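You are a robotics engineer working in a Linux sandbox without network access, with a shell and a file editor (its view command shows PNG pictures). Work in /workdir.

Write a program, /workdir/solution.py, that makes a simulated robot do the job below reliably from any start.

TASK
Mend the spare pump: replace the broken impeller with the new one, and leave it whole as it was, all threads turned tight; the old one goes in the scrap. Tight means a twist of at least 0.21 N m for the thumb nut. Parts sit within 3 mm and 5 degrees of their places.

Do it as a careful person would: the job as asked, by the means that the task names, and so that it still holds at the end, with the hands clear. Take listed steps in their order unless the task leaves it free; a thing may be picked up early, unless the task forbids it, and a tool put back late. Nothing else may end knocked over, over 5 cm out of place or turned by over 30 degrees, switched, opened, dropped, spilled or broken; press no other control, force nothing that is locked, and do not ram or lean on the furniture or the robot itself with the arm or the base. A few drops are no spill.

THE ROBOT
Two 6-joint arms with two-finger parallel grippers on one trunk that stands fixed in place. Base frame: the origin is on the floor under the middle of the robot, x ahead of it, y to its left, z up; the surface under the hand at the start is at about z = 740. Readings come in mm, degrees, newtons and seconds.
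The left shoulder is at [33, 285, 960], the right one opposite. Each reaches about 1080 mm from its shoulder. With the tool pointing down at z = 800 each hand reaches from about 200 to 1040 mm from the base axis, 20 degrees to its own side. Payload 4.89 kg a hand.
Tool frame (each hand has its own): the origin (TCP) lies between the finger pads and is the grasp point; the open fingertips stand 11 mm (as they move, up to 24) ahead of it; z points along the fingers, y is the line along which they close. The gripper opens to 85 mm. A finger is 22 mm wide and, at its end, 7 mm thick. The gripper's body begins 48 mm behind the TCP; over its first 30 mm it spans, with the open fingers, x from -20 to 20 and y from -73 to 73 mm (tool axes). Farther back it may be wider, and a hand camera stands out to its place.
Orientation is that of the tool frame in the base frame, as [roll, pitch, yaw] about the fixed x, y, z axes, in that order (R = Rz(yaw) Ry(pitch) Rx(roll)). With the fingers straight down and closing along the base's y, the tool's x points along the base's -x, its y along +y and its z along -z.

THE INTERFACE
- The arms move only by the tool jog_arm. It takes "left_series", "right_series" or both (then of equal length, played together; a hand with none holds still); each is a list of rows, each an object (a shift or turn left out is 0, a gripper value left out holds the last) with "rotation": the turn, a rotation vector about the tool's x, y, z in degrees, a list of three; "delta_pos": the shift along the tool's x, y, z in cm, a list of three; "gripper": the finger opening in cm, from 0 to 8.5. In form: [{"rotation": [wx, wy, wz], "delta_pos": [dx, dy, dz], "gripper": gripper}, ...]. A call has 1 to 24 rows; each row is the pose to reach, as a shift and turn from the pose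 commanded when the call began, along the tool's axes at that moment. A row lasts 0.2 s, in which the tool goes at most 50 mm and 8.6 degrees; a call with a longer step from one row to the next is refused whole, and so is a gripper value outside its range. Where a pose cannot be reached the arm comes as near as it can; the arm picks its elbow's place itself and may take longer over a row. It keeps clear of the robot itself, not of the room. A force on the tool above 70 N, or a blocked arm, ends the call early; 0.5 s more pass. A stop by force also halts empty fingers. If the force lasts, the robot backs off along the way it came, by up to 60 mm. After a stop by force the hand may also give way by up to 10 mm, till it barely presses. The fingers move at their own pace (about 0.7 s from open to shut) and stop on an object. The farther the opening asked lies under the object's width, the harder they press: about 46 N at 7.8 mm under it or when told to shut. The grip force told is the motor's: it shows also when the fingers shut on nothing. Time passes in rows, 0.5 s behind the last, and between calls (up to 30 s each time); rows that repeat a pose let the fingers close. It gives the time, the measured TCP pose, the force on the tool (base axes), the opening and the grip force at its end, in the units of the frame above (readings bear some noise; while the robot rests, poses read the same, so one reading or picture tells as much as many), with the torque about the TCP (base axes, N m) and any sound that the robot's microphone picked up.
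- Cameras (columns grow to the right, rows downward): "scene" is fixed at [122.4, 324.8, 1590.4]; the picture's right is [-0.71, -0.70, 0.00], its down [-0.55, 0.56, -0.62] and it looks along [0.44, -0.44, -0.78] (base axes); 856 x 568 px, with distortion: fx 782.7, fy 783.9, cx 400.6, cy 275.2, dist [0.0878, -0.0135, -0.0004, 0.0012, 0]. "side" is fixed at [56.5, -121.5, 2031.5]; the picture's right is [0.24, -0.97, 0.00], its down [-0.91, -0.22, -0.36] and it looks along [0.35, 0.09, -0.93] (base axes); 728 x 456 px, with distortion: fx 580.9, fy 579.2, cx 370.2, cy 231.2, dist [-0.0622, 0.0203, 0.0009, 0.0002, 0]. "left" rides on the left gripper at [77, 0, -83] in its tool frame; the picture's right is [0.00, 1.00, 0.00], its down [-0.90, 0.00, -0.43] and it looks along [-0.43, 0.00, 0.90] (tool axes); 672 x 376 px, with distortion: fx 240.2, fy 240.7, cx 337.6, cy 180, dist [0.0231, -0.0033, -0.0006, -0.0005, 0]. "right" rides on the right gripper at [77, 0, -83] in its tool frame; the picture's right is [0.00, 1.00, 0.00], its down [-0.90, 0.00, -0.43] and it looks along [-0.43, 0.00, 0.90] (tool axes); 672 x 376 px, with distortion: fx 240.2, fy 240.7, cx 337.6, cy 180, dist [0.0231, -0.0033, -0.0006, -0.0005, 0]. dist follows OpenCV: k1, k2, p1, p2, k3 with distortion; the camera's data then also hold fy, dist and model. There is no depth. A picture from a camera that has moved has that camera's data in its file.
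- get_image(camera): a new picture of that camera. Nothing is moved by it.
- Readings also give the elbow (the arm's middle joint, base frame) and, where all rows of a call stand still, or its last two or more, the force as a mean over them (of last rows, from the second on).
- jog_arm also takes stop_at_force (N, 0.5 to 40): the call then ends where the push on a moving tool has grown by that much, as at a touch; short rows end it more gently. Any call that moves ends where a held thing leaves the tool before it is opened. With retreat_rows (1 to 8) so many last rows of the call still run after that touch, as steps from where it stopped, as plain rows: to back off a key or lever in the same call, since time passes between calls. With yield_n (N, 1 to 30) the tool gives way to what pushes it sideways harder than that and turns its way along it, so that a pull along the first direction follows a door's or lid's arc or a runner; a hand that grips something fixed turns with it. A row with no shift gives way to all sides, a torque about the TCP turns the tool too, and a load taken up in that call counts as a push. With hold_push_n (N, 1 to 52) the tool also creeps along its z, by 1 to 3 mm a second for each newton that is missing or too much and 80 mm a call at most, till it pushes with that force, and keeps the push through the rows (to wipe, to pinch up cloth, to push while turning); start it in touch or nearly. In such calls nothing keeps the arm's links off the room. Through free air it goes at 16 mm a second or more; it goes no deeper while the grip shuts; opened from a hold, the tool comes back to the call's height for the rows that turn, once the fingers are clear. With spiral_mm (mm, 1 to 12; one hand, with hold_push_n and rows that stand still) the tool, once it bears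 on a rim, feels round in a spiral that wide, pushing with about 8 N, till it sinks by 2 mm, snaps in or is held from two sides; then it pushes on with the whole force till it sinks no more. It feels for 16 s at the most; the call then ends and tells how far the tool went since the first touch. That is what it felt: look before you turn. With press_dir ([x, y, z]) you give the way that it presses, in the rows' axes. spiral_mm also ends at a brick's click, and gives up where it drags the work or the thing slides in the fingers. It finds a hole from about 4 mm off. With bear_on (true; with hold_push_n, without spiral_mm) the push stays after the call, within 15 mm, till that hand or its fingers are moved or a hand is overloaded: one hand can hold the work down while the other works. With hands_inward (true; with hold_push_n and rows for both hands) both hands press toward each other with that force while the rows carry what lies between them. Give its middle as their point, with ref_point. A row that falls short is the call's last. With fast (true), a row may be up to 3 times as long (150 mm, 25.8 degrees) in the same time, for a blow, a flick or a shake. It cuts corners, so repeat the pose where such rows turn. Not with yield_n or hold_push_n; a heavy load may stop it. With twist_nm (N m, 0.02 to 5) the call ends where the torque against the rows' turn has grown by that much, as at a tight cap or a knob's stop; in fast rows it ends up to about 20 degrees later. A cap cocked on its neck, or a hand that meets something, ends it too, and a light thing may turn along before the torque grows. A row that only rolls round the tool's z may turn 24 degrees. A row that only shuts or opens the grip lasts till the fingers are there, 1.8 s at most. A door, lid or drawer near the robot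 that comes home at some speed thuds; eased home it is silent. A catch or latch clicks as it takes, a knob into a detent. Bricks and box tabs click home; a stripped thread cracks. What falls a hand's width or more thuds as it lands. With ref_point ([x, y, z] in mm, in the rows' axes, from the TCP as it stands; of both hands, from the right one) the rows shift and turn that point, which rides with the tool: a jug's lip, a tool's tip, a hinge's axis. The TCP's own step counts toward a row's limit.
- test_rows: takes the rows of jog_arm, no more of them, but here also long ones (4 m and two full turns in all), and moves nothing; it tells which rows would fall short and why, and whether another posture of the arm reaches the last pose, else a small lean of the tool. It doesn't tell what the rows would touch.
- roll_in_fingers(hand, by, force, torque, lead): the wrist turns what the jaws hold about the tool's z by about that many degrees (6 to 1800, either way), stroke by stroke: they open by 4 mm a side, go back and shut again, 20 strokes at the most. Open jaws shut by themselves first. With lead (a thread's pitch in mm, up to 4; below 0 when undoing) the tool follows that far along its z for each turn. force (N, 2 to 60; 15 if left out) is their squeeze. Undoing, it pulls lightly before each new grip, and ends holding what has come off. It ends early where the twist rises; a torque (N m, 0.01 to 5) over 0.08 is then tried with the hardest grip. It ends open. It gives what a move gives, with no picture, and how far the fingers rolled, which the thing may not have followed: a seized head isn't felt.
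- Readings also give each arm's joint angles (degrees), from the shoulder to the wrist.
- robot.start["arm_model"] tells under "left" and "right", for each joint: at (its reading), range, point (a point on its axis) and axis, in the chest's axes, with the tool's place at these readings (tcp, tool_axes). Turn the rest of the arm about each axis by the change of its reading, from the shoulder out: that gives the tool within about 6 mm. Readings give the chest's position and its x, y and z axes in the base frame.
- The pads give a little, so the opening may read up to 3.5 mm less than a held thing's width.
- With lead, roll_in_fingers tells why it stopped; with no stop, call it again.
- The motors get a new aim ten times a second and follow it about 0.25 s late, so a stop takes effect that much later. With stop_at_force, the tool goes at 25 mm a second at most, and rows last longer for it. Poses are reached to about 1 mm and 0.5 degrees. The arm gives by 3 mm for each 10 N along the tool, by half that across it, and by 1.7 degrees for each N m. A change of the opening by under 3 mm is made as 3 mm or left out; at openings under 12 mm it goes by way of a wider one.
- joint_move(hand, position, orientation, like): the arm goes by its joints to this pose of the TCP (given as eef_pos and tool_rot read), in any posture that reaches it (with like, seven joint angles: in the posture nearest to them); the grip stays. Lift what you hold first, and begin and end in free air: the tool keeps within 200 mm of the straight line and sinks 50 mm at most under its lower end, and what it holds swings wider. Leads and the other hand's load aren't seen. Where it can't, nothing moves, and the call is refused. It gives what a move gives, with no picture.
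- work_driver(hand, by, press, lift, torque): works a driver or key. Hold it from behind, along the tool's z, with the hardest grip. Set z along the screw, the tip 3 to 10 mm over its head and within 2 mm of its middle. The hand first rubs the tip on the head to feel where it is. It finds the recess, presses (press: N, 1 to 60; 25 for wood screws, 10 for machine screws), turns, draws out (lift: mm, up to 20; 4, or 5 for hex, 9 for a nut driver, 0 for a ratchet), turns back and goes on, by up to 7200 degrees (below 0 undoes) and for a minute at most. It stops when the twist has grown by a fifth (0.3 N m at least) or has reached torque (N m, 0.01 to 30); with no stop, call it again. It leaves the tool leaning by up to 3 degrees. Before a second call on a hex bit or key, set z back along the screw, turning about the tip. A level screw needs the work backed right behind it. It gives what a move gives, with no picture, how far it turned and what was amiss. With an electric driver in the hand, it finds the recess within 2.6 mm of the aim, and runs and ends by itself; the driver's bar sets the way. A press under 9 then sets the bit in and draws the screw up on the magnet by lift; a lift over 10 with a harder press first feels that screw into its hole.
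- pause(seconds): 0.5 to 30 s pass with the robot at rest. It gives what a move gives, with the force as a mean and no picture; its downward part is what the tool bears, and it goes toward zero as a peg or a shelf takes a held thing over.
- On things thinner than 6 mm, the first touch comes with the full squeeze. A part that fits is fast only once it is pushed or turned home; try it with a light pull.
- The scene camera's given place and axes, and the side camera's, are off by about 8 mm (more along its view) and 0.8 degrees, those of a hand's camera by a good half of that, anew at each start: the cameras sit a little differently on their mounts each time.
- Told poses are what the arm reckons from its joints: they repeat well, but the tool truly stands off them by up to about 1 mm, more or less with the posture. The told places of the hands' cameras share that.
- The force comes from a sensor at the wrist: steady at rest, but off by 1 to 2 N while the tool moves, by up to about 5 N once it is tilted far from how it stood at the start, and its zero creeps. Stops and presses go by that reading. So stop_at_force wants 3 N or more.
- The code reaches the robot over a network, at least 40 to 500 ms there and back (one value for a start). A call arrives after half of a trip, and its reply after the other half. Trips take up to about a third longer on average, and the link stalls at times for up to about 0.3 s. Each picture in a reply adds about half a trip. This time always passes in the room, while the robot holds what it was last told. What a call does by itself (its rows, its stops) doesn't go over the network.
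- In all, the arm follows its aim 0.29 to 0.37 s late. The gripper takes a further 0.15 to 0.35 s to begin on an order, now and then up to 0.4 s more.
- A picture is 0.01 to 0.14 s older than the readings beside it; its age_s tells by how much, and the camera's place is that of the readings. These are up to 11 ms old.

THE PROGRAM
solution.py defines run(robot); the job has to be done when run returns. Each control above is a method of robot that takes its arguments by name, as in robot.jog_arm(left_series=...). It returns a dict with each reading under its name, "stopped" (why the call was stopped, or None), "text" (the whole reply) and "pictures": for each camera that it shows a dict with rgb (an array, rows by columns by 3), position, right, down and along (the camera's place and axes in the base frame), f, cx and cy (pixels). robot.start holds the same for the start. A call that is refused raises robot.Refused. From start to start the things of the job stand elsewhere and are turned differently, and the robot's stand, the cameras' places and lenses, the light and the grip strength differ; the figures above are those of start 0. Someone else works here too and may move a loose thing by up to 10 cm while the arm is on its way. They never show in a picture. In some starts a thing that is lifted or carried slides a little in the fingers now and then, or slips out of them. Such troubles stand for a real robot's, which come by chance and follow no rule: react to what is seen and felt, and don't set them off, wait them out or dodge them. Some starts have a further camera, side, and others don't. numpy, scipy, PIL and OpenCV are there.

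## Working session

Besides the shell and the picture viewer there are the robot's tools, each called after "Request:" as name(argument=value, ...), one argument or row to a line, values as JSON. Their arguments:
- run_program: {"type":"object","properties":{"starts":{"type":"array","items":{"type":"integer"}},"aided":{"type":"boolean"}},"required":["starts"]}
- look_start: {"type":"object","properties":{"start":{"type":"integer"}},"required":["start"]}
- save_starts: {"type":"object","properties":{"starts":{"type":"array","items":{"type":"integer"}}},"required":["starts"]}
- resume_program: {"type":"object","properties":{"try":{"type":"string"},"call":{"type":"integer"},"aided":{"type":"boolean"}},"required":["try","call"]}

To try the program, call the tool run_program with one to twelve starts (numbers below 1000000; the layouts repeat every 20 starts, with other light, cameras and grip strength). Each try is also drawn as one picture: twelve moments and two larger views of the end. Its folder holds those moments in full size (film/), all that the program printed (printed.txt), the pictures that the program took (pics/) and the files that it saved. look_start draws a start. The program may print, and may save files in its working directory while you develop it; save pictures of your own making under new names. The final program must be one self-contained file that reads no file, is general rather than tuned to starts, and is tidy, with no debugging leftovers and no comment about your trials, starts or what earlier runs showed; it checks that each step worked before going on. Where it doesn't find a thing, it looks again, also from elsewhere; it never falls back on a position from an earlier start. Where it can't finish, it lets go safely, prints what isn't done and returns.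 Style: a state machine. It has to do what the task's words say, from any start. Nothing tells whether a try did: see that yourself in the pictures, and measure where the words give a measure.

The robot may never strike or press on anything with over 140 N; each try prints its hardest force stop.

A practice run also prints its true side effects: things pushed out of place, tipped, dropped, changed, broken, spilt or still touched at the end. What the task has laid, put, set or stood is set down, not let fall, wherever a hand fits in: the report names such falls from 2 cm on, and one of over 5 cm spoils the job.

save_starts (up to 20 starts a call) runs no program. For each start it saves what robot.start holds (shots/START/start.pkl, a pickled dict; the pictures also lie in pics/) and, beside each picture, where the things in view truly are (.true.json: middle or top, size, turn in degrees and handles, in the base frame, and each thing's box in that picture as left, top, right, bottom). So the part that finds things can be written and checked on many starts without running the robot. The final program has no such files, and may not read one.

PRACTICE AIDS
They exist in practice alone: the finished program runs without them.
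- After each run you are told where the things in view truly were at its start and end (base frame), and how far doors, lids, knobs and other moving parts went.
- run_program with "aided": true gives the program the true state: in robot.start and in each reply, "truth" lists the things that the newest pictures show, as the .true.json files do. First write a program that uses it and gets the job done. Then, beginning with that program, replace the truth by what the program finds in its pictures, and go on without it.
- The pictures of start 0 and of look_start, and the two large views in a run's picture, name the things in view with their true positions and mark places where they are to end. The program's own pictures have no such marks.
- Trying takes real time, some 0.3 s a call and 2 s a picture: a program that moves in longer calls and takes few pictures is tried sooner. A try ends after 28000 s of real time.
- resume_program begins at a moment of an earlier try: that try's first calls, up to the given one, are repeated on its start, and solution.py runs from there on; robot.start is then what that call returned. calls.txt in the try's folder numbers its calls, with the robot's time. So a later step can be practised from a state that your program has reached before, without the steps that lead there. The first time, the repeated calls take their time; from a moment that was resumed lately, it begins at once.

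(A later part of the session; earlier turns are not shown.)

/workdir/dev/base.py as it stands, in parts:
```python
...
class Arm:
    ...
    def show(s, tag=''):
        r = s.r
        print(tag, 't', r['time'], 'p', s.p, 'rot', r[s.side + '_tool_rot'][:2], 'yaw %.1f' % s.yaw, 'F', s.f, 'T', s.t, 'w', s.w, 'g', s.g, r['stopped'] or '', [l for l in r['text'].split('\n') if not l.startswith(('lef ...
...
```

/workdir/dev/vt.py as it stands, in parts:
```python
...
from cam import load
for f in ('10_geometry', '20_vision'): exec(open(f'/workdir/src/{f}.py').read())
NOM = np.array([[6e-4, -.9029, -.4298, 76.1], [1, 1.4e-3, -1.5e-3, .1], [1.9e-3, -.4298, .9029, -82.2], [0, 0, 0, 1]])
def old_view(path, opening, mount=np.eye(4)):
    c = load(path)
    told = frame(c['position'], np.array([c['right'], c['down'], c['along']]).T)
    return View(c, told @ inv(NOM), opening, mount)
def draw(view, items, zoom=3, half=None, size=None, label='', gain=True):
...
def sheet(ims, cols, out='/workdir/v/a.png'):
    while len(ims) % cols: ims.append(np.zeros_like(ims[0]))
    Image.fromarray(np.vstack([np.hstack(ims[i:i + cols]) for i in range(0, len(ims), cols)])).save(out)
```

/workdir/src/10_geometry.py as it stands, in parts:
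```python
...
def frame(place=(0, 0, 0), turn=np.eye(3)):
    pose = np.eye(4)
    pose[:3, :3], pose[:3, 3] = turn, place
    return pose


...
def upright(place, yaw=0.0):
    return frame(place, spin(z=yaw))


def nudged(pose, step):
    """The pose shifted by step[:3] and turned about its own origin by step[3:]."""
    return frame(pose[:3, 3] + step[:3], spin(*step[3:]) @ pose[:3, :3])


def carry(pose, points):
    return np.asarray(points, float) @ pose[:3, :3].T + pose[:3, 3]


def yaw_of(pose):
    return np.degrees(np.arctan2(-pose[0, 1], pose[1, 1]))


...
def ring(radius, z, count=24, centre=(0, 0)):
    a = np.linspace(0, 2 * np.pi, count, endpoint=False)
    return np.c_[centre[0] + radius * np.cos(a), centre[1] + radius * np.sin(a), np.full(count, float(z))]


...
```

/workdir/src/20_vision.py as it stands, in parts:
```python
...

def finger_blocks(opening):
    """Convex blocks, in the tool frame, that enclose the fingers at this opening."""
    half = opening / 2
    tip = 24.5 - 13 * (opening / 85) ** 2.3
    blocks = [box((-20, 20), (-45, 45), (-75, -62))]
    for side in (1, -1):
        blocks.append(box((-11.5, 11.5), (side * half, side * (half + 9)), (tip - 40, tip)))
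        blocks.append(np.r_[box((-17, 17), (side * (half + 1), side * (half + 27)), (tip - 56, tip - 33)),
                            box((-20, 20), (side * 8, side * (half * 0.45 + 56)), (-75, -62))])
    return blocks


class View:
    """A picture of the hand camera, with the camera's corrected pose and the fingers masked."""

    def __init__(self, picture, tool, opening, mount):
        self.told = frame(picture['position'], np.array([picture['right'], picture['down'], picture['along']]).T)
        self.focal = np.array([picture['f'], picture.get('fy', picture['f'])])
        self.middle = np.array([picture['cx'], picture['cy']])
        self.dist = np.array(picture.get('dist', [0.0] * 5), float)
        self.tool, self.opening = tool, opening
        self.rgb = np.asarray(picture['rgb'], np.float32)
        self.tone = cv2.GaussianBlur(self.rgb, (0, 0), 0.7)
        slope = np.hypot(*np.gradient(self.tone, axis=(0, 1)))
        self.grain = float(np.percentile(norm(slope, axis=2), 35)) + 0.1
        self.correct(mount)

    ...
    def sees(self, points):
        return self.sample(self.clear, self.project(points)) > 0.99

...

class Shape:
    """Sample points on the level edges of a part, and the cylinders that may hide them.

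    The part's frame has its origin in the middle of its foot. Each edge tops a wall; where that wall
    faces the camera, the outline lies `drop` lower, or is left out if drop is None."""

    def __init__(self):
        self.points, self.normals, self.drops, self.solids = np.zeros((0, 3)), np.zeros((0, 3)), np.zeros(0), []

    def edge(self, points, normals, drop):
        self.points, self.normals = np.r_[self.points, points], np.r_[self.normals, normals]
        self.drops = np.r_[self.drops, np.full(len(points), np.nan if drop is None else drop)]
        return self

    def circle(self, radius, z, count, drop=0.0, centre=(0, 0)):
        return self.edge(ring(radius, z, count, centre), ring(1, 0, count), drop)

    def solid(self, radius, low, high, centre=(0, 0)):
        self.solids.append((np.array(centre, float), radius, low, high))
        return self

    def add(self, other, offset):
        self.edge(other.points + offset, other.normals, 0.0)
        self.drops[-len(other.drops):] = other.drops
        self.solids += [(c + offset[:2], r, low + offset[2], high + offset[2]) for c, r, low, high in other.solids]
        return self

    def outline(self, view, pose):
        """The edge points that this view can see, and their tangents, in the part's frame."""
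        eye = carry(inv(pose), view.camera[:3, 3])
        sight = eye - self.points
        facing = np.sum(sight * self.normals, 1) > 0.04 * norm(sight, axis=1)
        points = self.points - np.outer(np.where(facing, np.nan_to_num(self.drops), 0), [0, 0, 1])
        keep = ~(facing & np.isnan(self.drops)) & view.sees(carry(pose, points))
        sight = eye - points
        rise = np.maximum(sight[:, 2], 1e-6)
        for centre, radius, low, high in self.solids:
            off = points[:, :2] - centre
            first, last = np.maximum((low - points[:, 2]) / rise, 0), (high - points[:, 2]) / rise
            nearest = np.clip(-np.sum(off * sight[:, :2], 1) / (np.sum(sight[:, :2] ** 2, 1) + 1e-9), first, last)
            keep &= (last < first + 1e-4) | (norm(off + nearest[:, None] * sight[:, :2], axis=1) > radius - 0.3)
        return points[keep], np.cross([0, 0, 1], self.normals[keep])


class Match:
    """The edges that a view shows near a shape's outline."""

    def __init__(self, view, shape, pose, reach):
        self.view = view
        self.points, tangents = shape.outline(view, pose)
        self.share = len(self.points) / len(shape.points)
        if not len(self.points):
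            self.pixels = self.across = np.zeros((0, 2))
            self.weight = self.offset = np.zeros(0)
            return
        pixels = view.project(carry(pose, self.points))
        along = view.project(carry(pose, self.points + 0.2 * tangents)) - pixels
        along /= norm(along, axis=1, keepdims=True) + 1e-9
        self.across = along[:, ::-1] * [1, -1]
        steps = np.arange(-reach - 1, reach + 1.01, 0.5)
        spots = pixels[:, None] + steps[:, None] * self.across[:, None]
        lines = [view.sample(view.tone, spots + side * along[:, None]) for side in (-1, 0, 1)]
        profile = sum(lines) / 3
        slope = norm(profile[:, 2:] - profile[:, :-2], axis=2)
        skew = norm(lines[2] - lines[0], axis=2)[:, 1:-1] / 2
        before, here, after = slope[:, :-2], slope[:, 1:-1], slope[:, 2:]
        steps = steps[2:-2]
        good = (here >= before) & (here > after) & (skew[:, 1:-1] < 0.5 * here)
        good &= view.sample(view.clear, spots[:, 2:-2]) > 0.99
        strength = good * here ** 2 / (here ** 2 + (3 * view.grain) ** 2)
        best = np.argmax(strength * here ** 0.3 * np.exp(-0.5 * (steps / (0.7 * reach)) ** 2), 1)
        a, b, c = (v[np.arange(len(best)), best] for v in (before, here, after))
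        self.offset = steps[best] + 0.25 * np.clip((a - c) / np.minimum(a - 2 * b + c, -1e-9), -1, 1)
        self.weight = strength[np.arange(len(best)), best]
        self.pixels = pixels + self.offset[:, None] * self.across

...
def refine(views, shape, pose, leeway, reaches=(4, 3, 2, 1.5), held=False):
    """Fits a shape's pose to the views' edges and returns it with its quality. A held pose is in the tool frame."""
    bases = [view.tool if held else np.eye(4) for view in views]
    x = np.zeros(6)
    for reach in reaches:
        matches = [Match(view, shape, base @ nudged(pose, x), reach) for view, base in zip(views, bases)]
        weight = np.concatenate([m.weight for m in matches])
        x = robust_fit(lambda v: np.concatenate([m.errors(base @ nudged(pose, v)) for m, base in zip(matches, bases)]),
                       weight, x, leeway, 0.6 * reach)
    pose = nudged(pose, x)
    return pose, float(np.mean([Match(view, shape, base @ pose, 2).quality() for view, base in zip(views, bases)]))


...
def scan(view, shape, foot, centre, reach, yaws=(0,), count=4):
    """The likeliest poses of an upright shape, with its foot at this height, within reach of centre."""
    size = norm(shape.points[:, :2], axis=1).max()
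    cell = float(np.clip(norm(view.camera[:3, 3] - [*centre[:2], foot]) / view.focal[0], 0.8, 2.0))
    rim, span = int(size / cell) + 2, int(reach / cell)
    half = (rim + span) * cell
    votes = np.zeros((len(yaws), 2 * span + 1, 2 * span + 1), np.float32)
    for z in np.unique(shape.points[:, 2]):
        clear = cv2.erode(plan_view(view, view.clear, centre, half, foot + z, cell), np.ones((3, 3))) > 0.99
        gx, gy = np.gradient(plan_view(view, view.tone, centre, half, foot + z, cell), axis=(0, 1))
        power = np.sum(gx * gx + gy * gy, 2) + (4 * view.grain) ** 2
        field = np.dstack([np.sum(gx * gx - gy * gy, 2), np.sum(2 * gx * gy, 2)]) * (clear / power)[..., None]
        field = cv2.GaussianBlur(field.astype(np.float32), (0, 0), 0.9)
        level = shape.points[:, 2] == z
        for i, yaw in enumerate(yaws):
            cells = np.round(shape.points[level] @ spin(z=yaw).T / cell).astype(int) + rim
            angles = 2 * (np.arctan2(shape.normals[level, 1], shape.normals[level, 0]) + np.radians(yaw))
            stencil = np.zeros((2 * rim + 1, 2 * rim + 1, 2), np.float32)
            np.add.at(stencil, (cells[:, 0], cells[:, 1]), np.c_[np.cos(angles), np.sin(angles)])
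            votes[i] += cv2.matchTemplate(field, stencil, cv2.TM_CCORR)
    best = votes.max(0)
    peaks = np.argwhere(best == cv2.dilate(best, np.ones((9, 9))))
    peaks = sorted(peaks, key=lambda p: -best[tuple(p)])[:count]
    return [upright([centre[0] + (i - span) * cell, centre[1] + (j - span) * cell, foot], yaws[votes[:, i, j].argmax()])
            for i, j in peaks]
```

View /workdir/v/a.png

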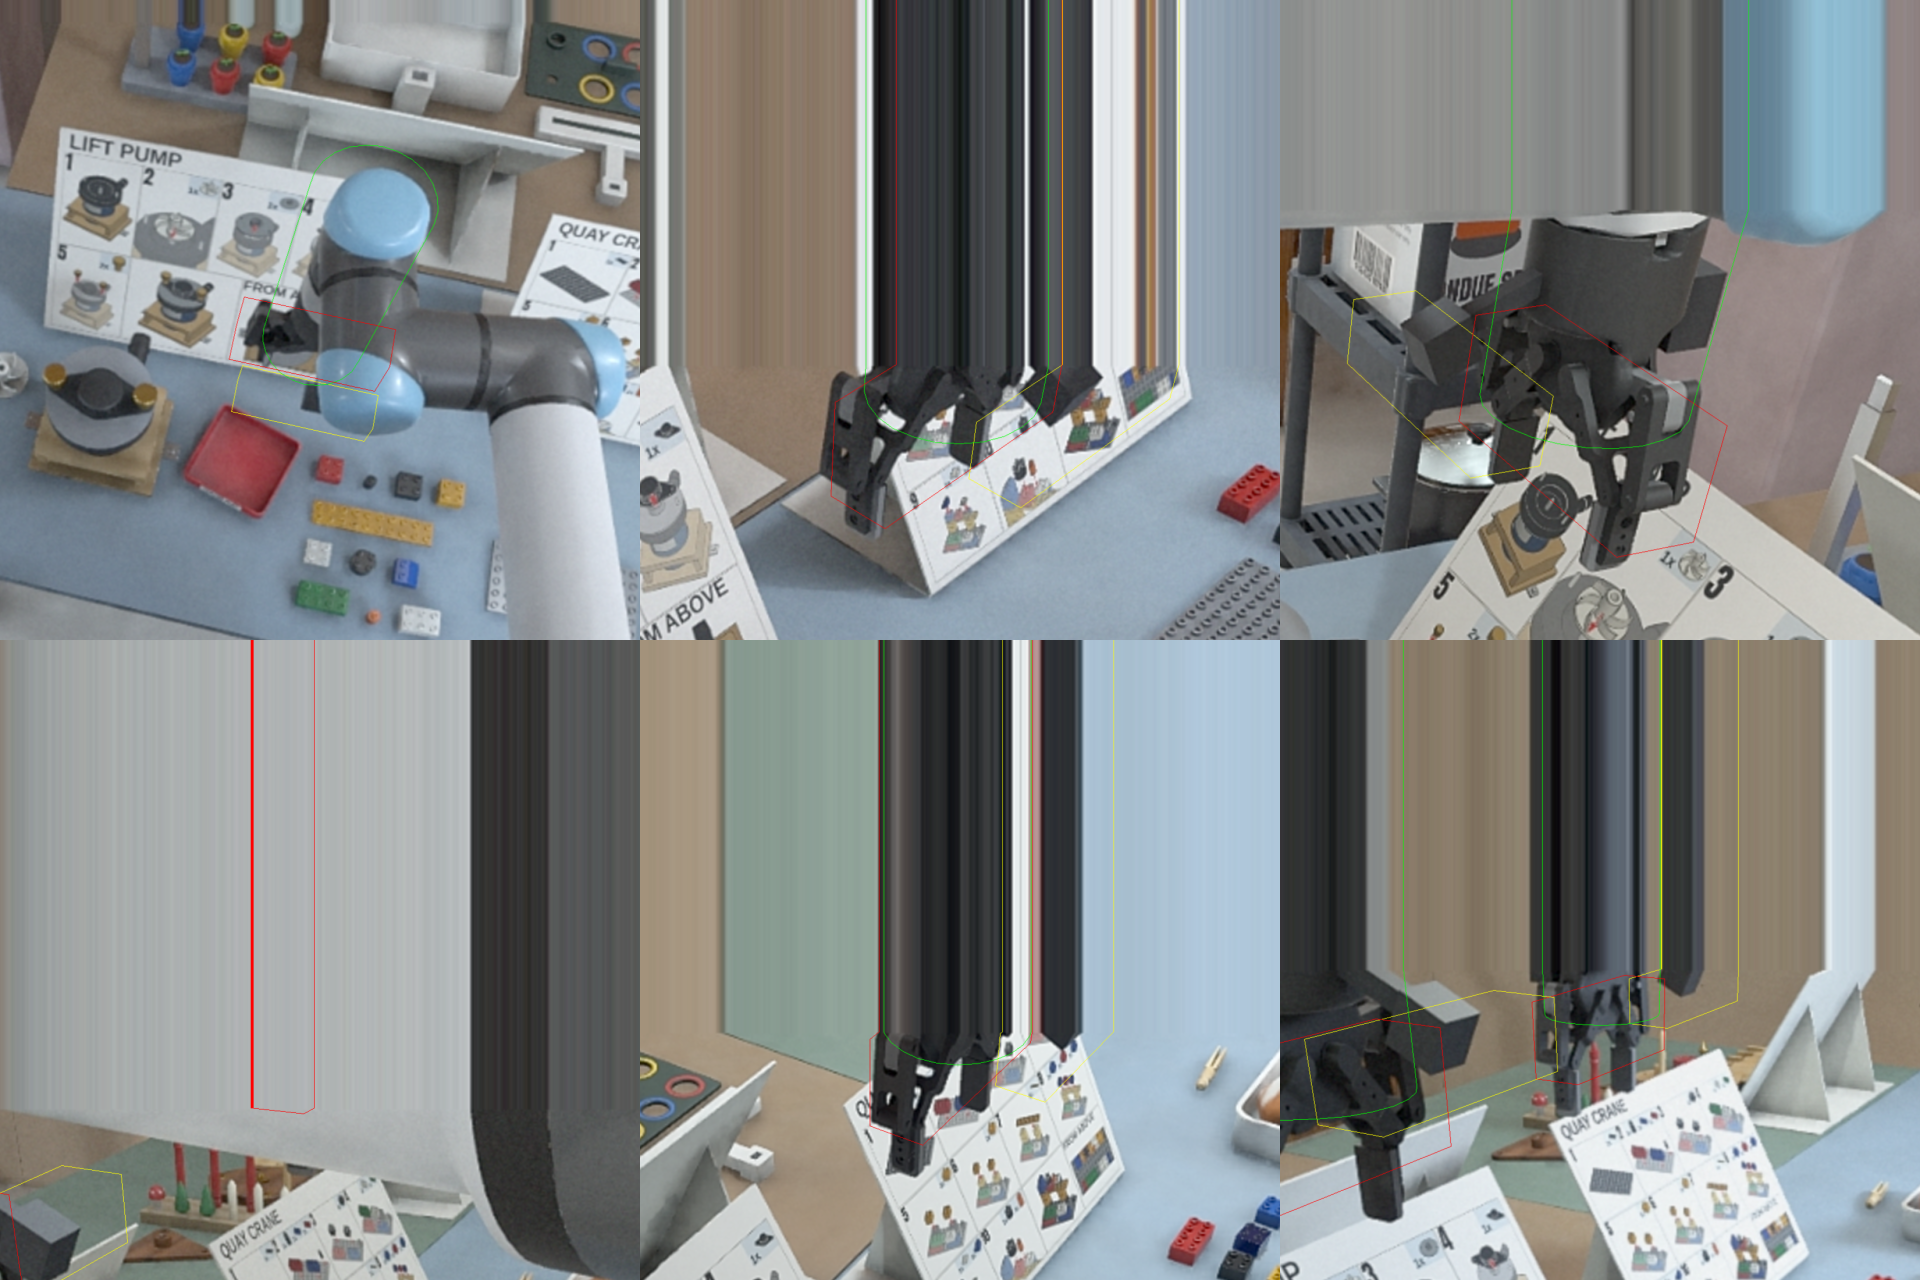

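View /workdir/runs/006_start0/film.png

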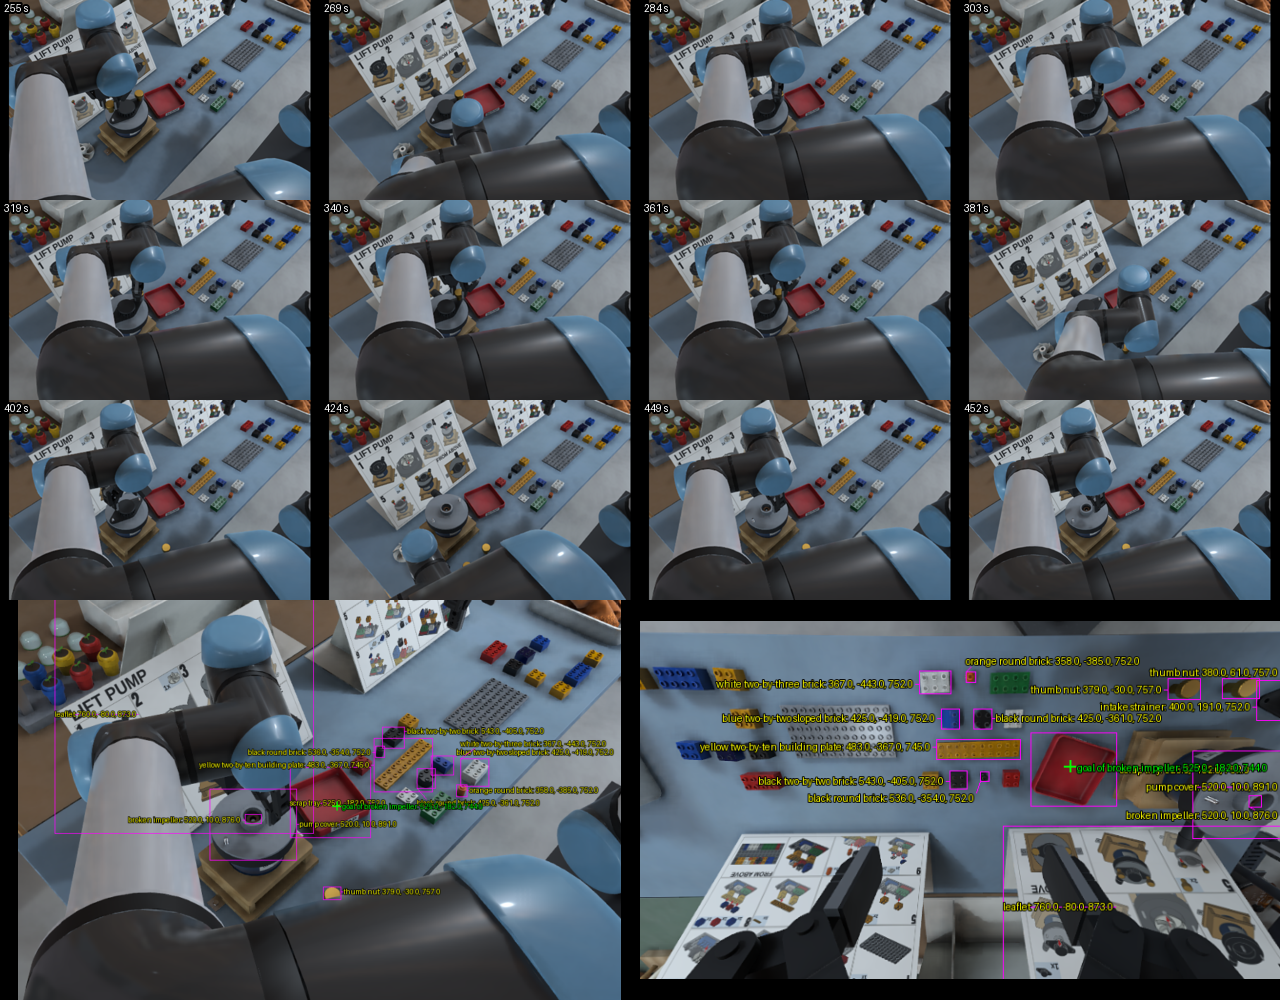

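```bash
cd /workdir; python3 - <<'EOF'
s=open('src/20_vision.py').read()
a=s.index('class Shape:'); b=s.index('class Match:')
s=s[:a]+'''class Shape:
    """Sample points on a part's level edges, and the cylinders that may hide them.

    The part's frame has its origin in the middle of its foot. An edge joins a wall to a top (face 1) or an
    underside (face -1). It counts where it is an outline, and with `crease` also where both faces show."""

    def __init__(self):
        self.points, self.normals = np.zeros((0, 3)), np.zeros((0, 3))
        self.faces, self.creases = np.zeros(0), np.zeros(0, bool)
        self.solids, self.flanks = [], []

    def edge(self, points, normals, face=1, crease=False):
        self.points, self.normals = np.r_[self.points, points], np.r_[self.normals, normals]
        self.faces = np.r_[self.faces, np.broadcast_to(face, len(points))]
        self.creases = np.r_[self.creases, np.broadcast_to(crease, len(points))]
        return self

    def circle(self, radius, z, count, face=1, crease=False):
        return self.edge(ring(radius, z, count), ring(1, 0, count), face, crease)

    def hole(self, radius, z, count, centre=(0, 0)):
        return self.edge(ring(radius, z, count, centre), -ring(1, 0, count), 1, True)

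    def solid(self, radius, low, high, flank=0):
        self.solids.append((np.zeros(2), radius, low, high))
        self.flanks += [(radius, z) for z in np.linspace(low, high, flank + 2)[1:-1]]
        return self

    def add(self, other, offset):
        self.solids += [(c + offset[:2], r, low + offset[2], high + offset[2]) for c, r, low, high in other.solids]
        return self.edge(other.points + offset, other.normals, other.faces, other.creases)

    def outline(self, view, pose):
        """The edge points that this view can see, and their tangents, in the part's frame."""
        eye = carry(inv(pose), view.camera[:3, 3])
        sight = eye - self.points
        wall = np.sum(sight * self.normals, 1) > 0.03 * norm(sight, axis=1)
        face = sight[:, 2] * self.faces > 0
        shown = (wall != face) | (wall & self.creases)
        points, tangents = [self.points[shown]], [np.cross([0, 0, 1], self.normals[shown])]
        for radius, z in self.flanks:
            if norm(eye[:2]) > radius:
                angles = np.arctan2(eye[1], eye[0]) + np.array([1, -1]) * np.arccos(radius / norm(eye[:2]))
                points.append(np.c_[radius * np.cos(angles), radius * np.sin(angles), [z, z]])
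                tangents.append([[0, 0, 1]] * 2)
        points, tangents = np.concatenate(points), np.concatenate(tangents)
        keep, sight = view.sees(carry(pose, points)), eye - points
        for centre, radius, low, high in self.solids:
            off = points[:, :2] - centre
            ends = np.maximum(np.sort((np.array([low, high]) - points[:, 2:]) / (sight[:, 2:] + 1e-9)), 0)
            nearest = np.clip(-np.sum(off * sight[:, :2], 1) / (np.sum(sight[:, :2] ** 2, 1) + 1e-9), *ends.T)
            keep &= (ends[:, 1] - ends[:, 0] < 1e-4) | (norm(off + nearest[:, None] * sight[:, :2], axis=1) > radius - 0.3)
        return points[keep], tangents[keep]


'''+s[b:]
s=s.replace("        self.share = len(self.points) / len(shape.points)\n","")
s=s.replace("for z in np.unique(shape.points[:, 2]):","for z in np.unique(shape.points[shape.faces > 0, 2]):")
s=s.replace("level = shape.points[:, 2] == z","level = (shape.points[:, 2] == z) & (shape.faces > 0)")
# hand frame
a=s.index('def finger_blocks'); b=s.index('class View:')
s=s[:a]+'''def finger_blocks(opening):
    """Convex blocks, in the hand's frame, that enclose the fingers at this opening."""
    half, tip = opening / 2, -finger_reach(opening)
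    blocks = [box((-20, 20), (-45, 45), (62, 75))]
    for side in (1, -1):
        blocks.append(box((-11.5, 11.5), (side * half, side * (half + 8)), (tip, tip + 40)))
        blocks.append(np.r_[box((-15, 15), (side * (half + 1), side * (half + 22)), (tip + 38, tip + 56)),
                            box((-20, 20), (side * 8, side * (half * 0.45 + 52)), (62, 75))])
    return blocks


'''+s[b:]
s=s.replace("def finger_blocks",'''def finger_reach(opening):
    """How far the fingertips stand beyond the grasp point."""
    return 24.5 - 13 * (opening / 85) ** 2.3


def finger_blocks''',1)
s=s.replace("view.tool","view.hand").replace("self.tool","self.hand").replace("picture, tool, opening","picture, hand, opening").replace("= tool, opening","= hand, opening").replace("in the tool frame","in the hand's frame")
open('src/20_vision.py','w').write(s)
s=open('dev/vt.py').read()
s=s.replace("told @ inv(NOM)","told @ inv(NOM) @ frame(turn=np.diag([-1., 1, -1]))").replace("'20_vision')","'20_vision', '30_parts')")
open('dev/vt.py','w').write(s)
EOF
cat > src/30_parts.py <<'EOF'


# ---------------------------------------------------------------- the pump's parts

STUD = 56.0


def nut_shape():
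    shape = Shape().circle(13.8, 34, 32).circle(13.8, 22, 32, -1).circle(7.5, 0, 16, -1)
    return shape.solid(13.8, 22, 34, flank=3).solid(7.5, 0, 22, flank=6)


def strainer_shape(holes=True, boss=32.9, ear=11.1):
    """A cap on a flange: two ears joined to a round boss by straight sides."""
    shape = Shape().circle(27.4, 23.8, 36).solid(27.4, 5, 23.8)
    lean = np.arcsin((boss - ear) / STUD)
    arcs = np.r_[np.linspace(0.08, lean, 3, endpoint=False), np.full(12, lean), np.linspace(lean + 0.12, 1.45, 5)]
    out = np.r_[np.zeros(3), np.linspace(0, 1, 12), np.ones(5)]
    for sy in (1, -1):
        for sx in (1, -1):
            normals = np.c_[sx * np.cos(arcs), sy * np.sin(arcs), 0 * arcs]
            points = normals * (boss + out * (ear - boss))[:, None] + np.outer(out, [0, sy * STUD, 0])
            shape.edge(points + [0, 0, 5], normals).edge(points, normals, -1)
        if holes:
            shape.hole(3.9, 5, 10, (0, sy * STUD))
    return shape


def cover_shape():
    shape = Shape().circle(68.2, 5, 64).circle(68.2, 0, 64, -1).circle(20, 21, 16).hole(15, 21, 32).solid(20, 5, 20.9)
    shape.solids = [(np.zeros(2), 20, 5, 20.9)]
    return shape.hole(3.9, 5, 14, (0, STUD)).hole(3.9, 5, 14, (0, -STUD))


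def impeller_shape():
    shape = Shape().circle(35.3, 3, 48).circle(35.3, 0, 48, -1).circle(10.4, 29, 24, crease=True).hole(5.1, 29, 20)
    return shape.solid(10.4, 3, 29)


def pump_shape():
    """The closed pump, from the table up."""
    shape = Shape().circle(68.2, 145, 72).add(strainer_shape(holes=False), np.array([0, 0, 145.0]))
    for y in (STUD, -STUD):
        shape.add(Shape().circle(13.8, 34, 28).solid(13.8, 22, 34).solid(7.5, 0, 22), np.array([0, y, 150.0]))
    return shape
EOF
ls runs/013_start0/pics runs/014_start0/pics | grep png | tr '\n' ' '
cat > dev/t4.py <<'EOF'
from vt import *
M = nudged(np.eye(4), np.array([-3.7, -2.45, -6.4, -0.26, -0.2, 0.11]))
N, S, C, I = nut_shape(), strainer_shape(), cover_shape(), impeller_shape()
ims = []
def held(path, w, shape, z, yaw=0):
    v = old_view(f'runs/{path}_left.png', w, M)
    p, q = refine([v], shape, upright([0, 0, -z], yaw), [3, 1, 3, 1, 3, 6 if shape in (S, C) else 0], held=True)
    print(path, p[:3, 3].round(2), Rotation.from_matrix(p[:3, :3]).as_rotvec(degrees=True).round(2), round(q, 2))
    ims.append(draw(v, [(shape, v.hand @ p)], zoom=5, size=480, label=path))
def table(path, w, shape, c, foot=740, yaws=(0,)):
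    v = old_view(f'runs/{path}_left.png', w, M); r = []
    for g in scan(v, shape, foot, np.add(c, [30, 20]), 100, yaws):
        r.append(refine([v], shape, g, [4, 4, .5, 0, 0, 6 if len(yaws) > 1 else 0]))
    print(path, [(p[:2, 3].round(1), round(yaw_of(p), 1), round(q, 2)) for p, q in r])
    ims.append(draw(v, [(shape, r[0][0])], zoom=5, size=480, label=path))
held('008_start0/pics/290', 28, N, 44); held('008_start0/pics/295', 28, N, 44)
held('008_start0/pics/223', 20.6, I, 38); held('007_start0/pics/188', 20.6, I, 38)
held('008_start0/pics/248', 40, C, 30); held('008_start0/pics/253', 40, C, 30)
held('008_start0/pics/269', 56, S, 31); held('006_start0/pics/111', 56, S, 31)
f = sorted(glob.glob('runs/014_start0/pics/*left.png'))
held(f[2][5:-9], 38.5, C, 30, -15)
Y = np.arange(-90, 90, 5)
table('006_start0/pics/089', 42, N, (380, -30)); table('008_start0/pics/290', 28, N, (380, -30))
table('006_start0/pics/123', 70, S, (400, 191), yaws=Y); table('007_start0/pics/160', 55, C, (690, 207), yaws=Y)
table('002_start0/pics/024', 85, I, (575, 165)); table('007_start0/pics/197', 40, I, (525, -182), 744); table('007_start0/pics/168', 85, I, (520, 10), 862)
sheet(ims, 4)
EOF
python3 dev/t4.py
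```

```text
213_left.png 223_left.png 228_left.png 278_left.png 283_left.png 360_left.png 366_left.png 421_left.png 426_left.png 139_left.png 203_left.png 205_left.png 277_left.png 282_left.png 346_left.png 351_left.png 008_start0/pics/290 [ -1.12  -0.53 -43.19] [ 0.11 -0.12  0.  ] 0.64
008_start0/pics/295 [ -0.86  -0.47 -43.58] [ 0.05 -0.03  0.  ] 0.6
008_start0/pics/223 [  0.7   -0.56 -38.9 ] [-0.16  1.83  0.  ] 0.76
007_start0/pics/188 [  0.35  -0.42 -37.24] [ 0.24 -0.22  0.  ] 0.72
008_start0/pics/248 [  0.51  -0.6  -29.23] [-0.17 -0.01  0.56] 0.72
008_start0/pics/253 [  0.42  -0.54 -29.16] [-0.32  0.16  0.45] 0.75
008_start0/pics/269 [  0.14  -0.43 -30.48] [0.09 1.66 0.46] 0.82
006_start0/pics/111 [  0.21  -0.61 -29.82] [0.07 1.77 0.16] 0.81
014_start0/pics/205 [ -0.15  -0.53 -29.4 ] [ -0.15   0.44 -14.38] 0.78
006_start0/pics/089 [(array([379.4, -30.2]), np.float64(-0.0), 0.79), (array([379.7,  60.6]), np.float64(-0.0), 0.75), (array([456.7, -35.8]), np.float64(-0.0), 0.29), (array([357. , -13.2]), np.float64(-0.0), 0.18)]
008_start0/pics/290 [(array([379.1, -30.1]), np.float64(-0.0), 0.82), (array([480.5, -92.6]), np.float64(-0.0), 0.2), (array([448.5, -56.8]), np.float64(-0.0), 0.23), (array([472.3,  32. ]), np.float64(-0.0), 0.27)]
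006_start0/pics/123 [(array([400.3, 190.1]), np.float64(0.5), 0.88), (array([386.7, 187.8]), np.float64(14.8), 0.24), (array([392. , 209.9]), np.float64(0.3), 0.2), (array([333.3, 214.9]), np.float64(23.6), 0.19)]
007_start0/pics/160 [(array([690. , 206.2]), np.float64(-0.7), 0.86), (array([722.5, 195. ]), np.float64(-36.3), 0.19), (array([722.6, 217.1]), np.float64(35.0), 0.19), (array([745.5, 149. ]), np.float64(-90.7), 0.26)]
002_start0/pics/024 [(array([575.7, 165.2]), np.float64(-0.0), 0.79), (array([515. , 113.8]), np.float64(-0.0), 0.2), (array([576.7, 184.8]), np.float64(-0.0), 0.21), (array([552.4, 147.9]), np.float64(-0.0), 0.19)]
007_start0/pics/197 [(array([ 524.7, -182. ]), np.float64(-0.0), 0.71), (array([ 546.3, -239.7]), np.float64(-0.0), 0.2), (array([ 494.5, -200.6]), np.float64(-0.0), 0.19), (array([ 640.2, -177.4]), np.float64(-0.0), 0.13)]
007_start0/pics/168 [(array([520.3,   9.8]), np.float64(-0.0), 0.75), (array([5.294e+02, 4.000e-01]), np.float64(-0.0), 0.24), (array([648.4,  41.1]), np.float64(-0.0), 0.2), (array([604.7,  47.5]), np.float64(-0.0), 0.25)]
```

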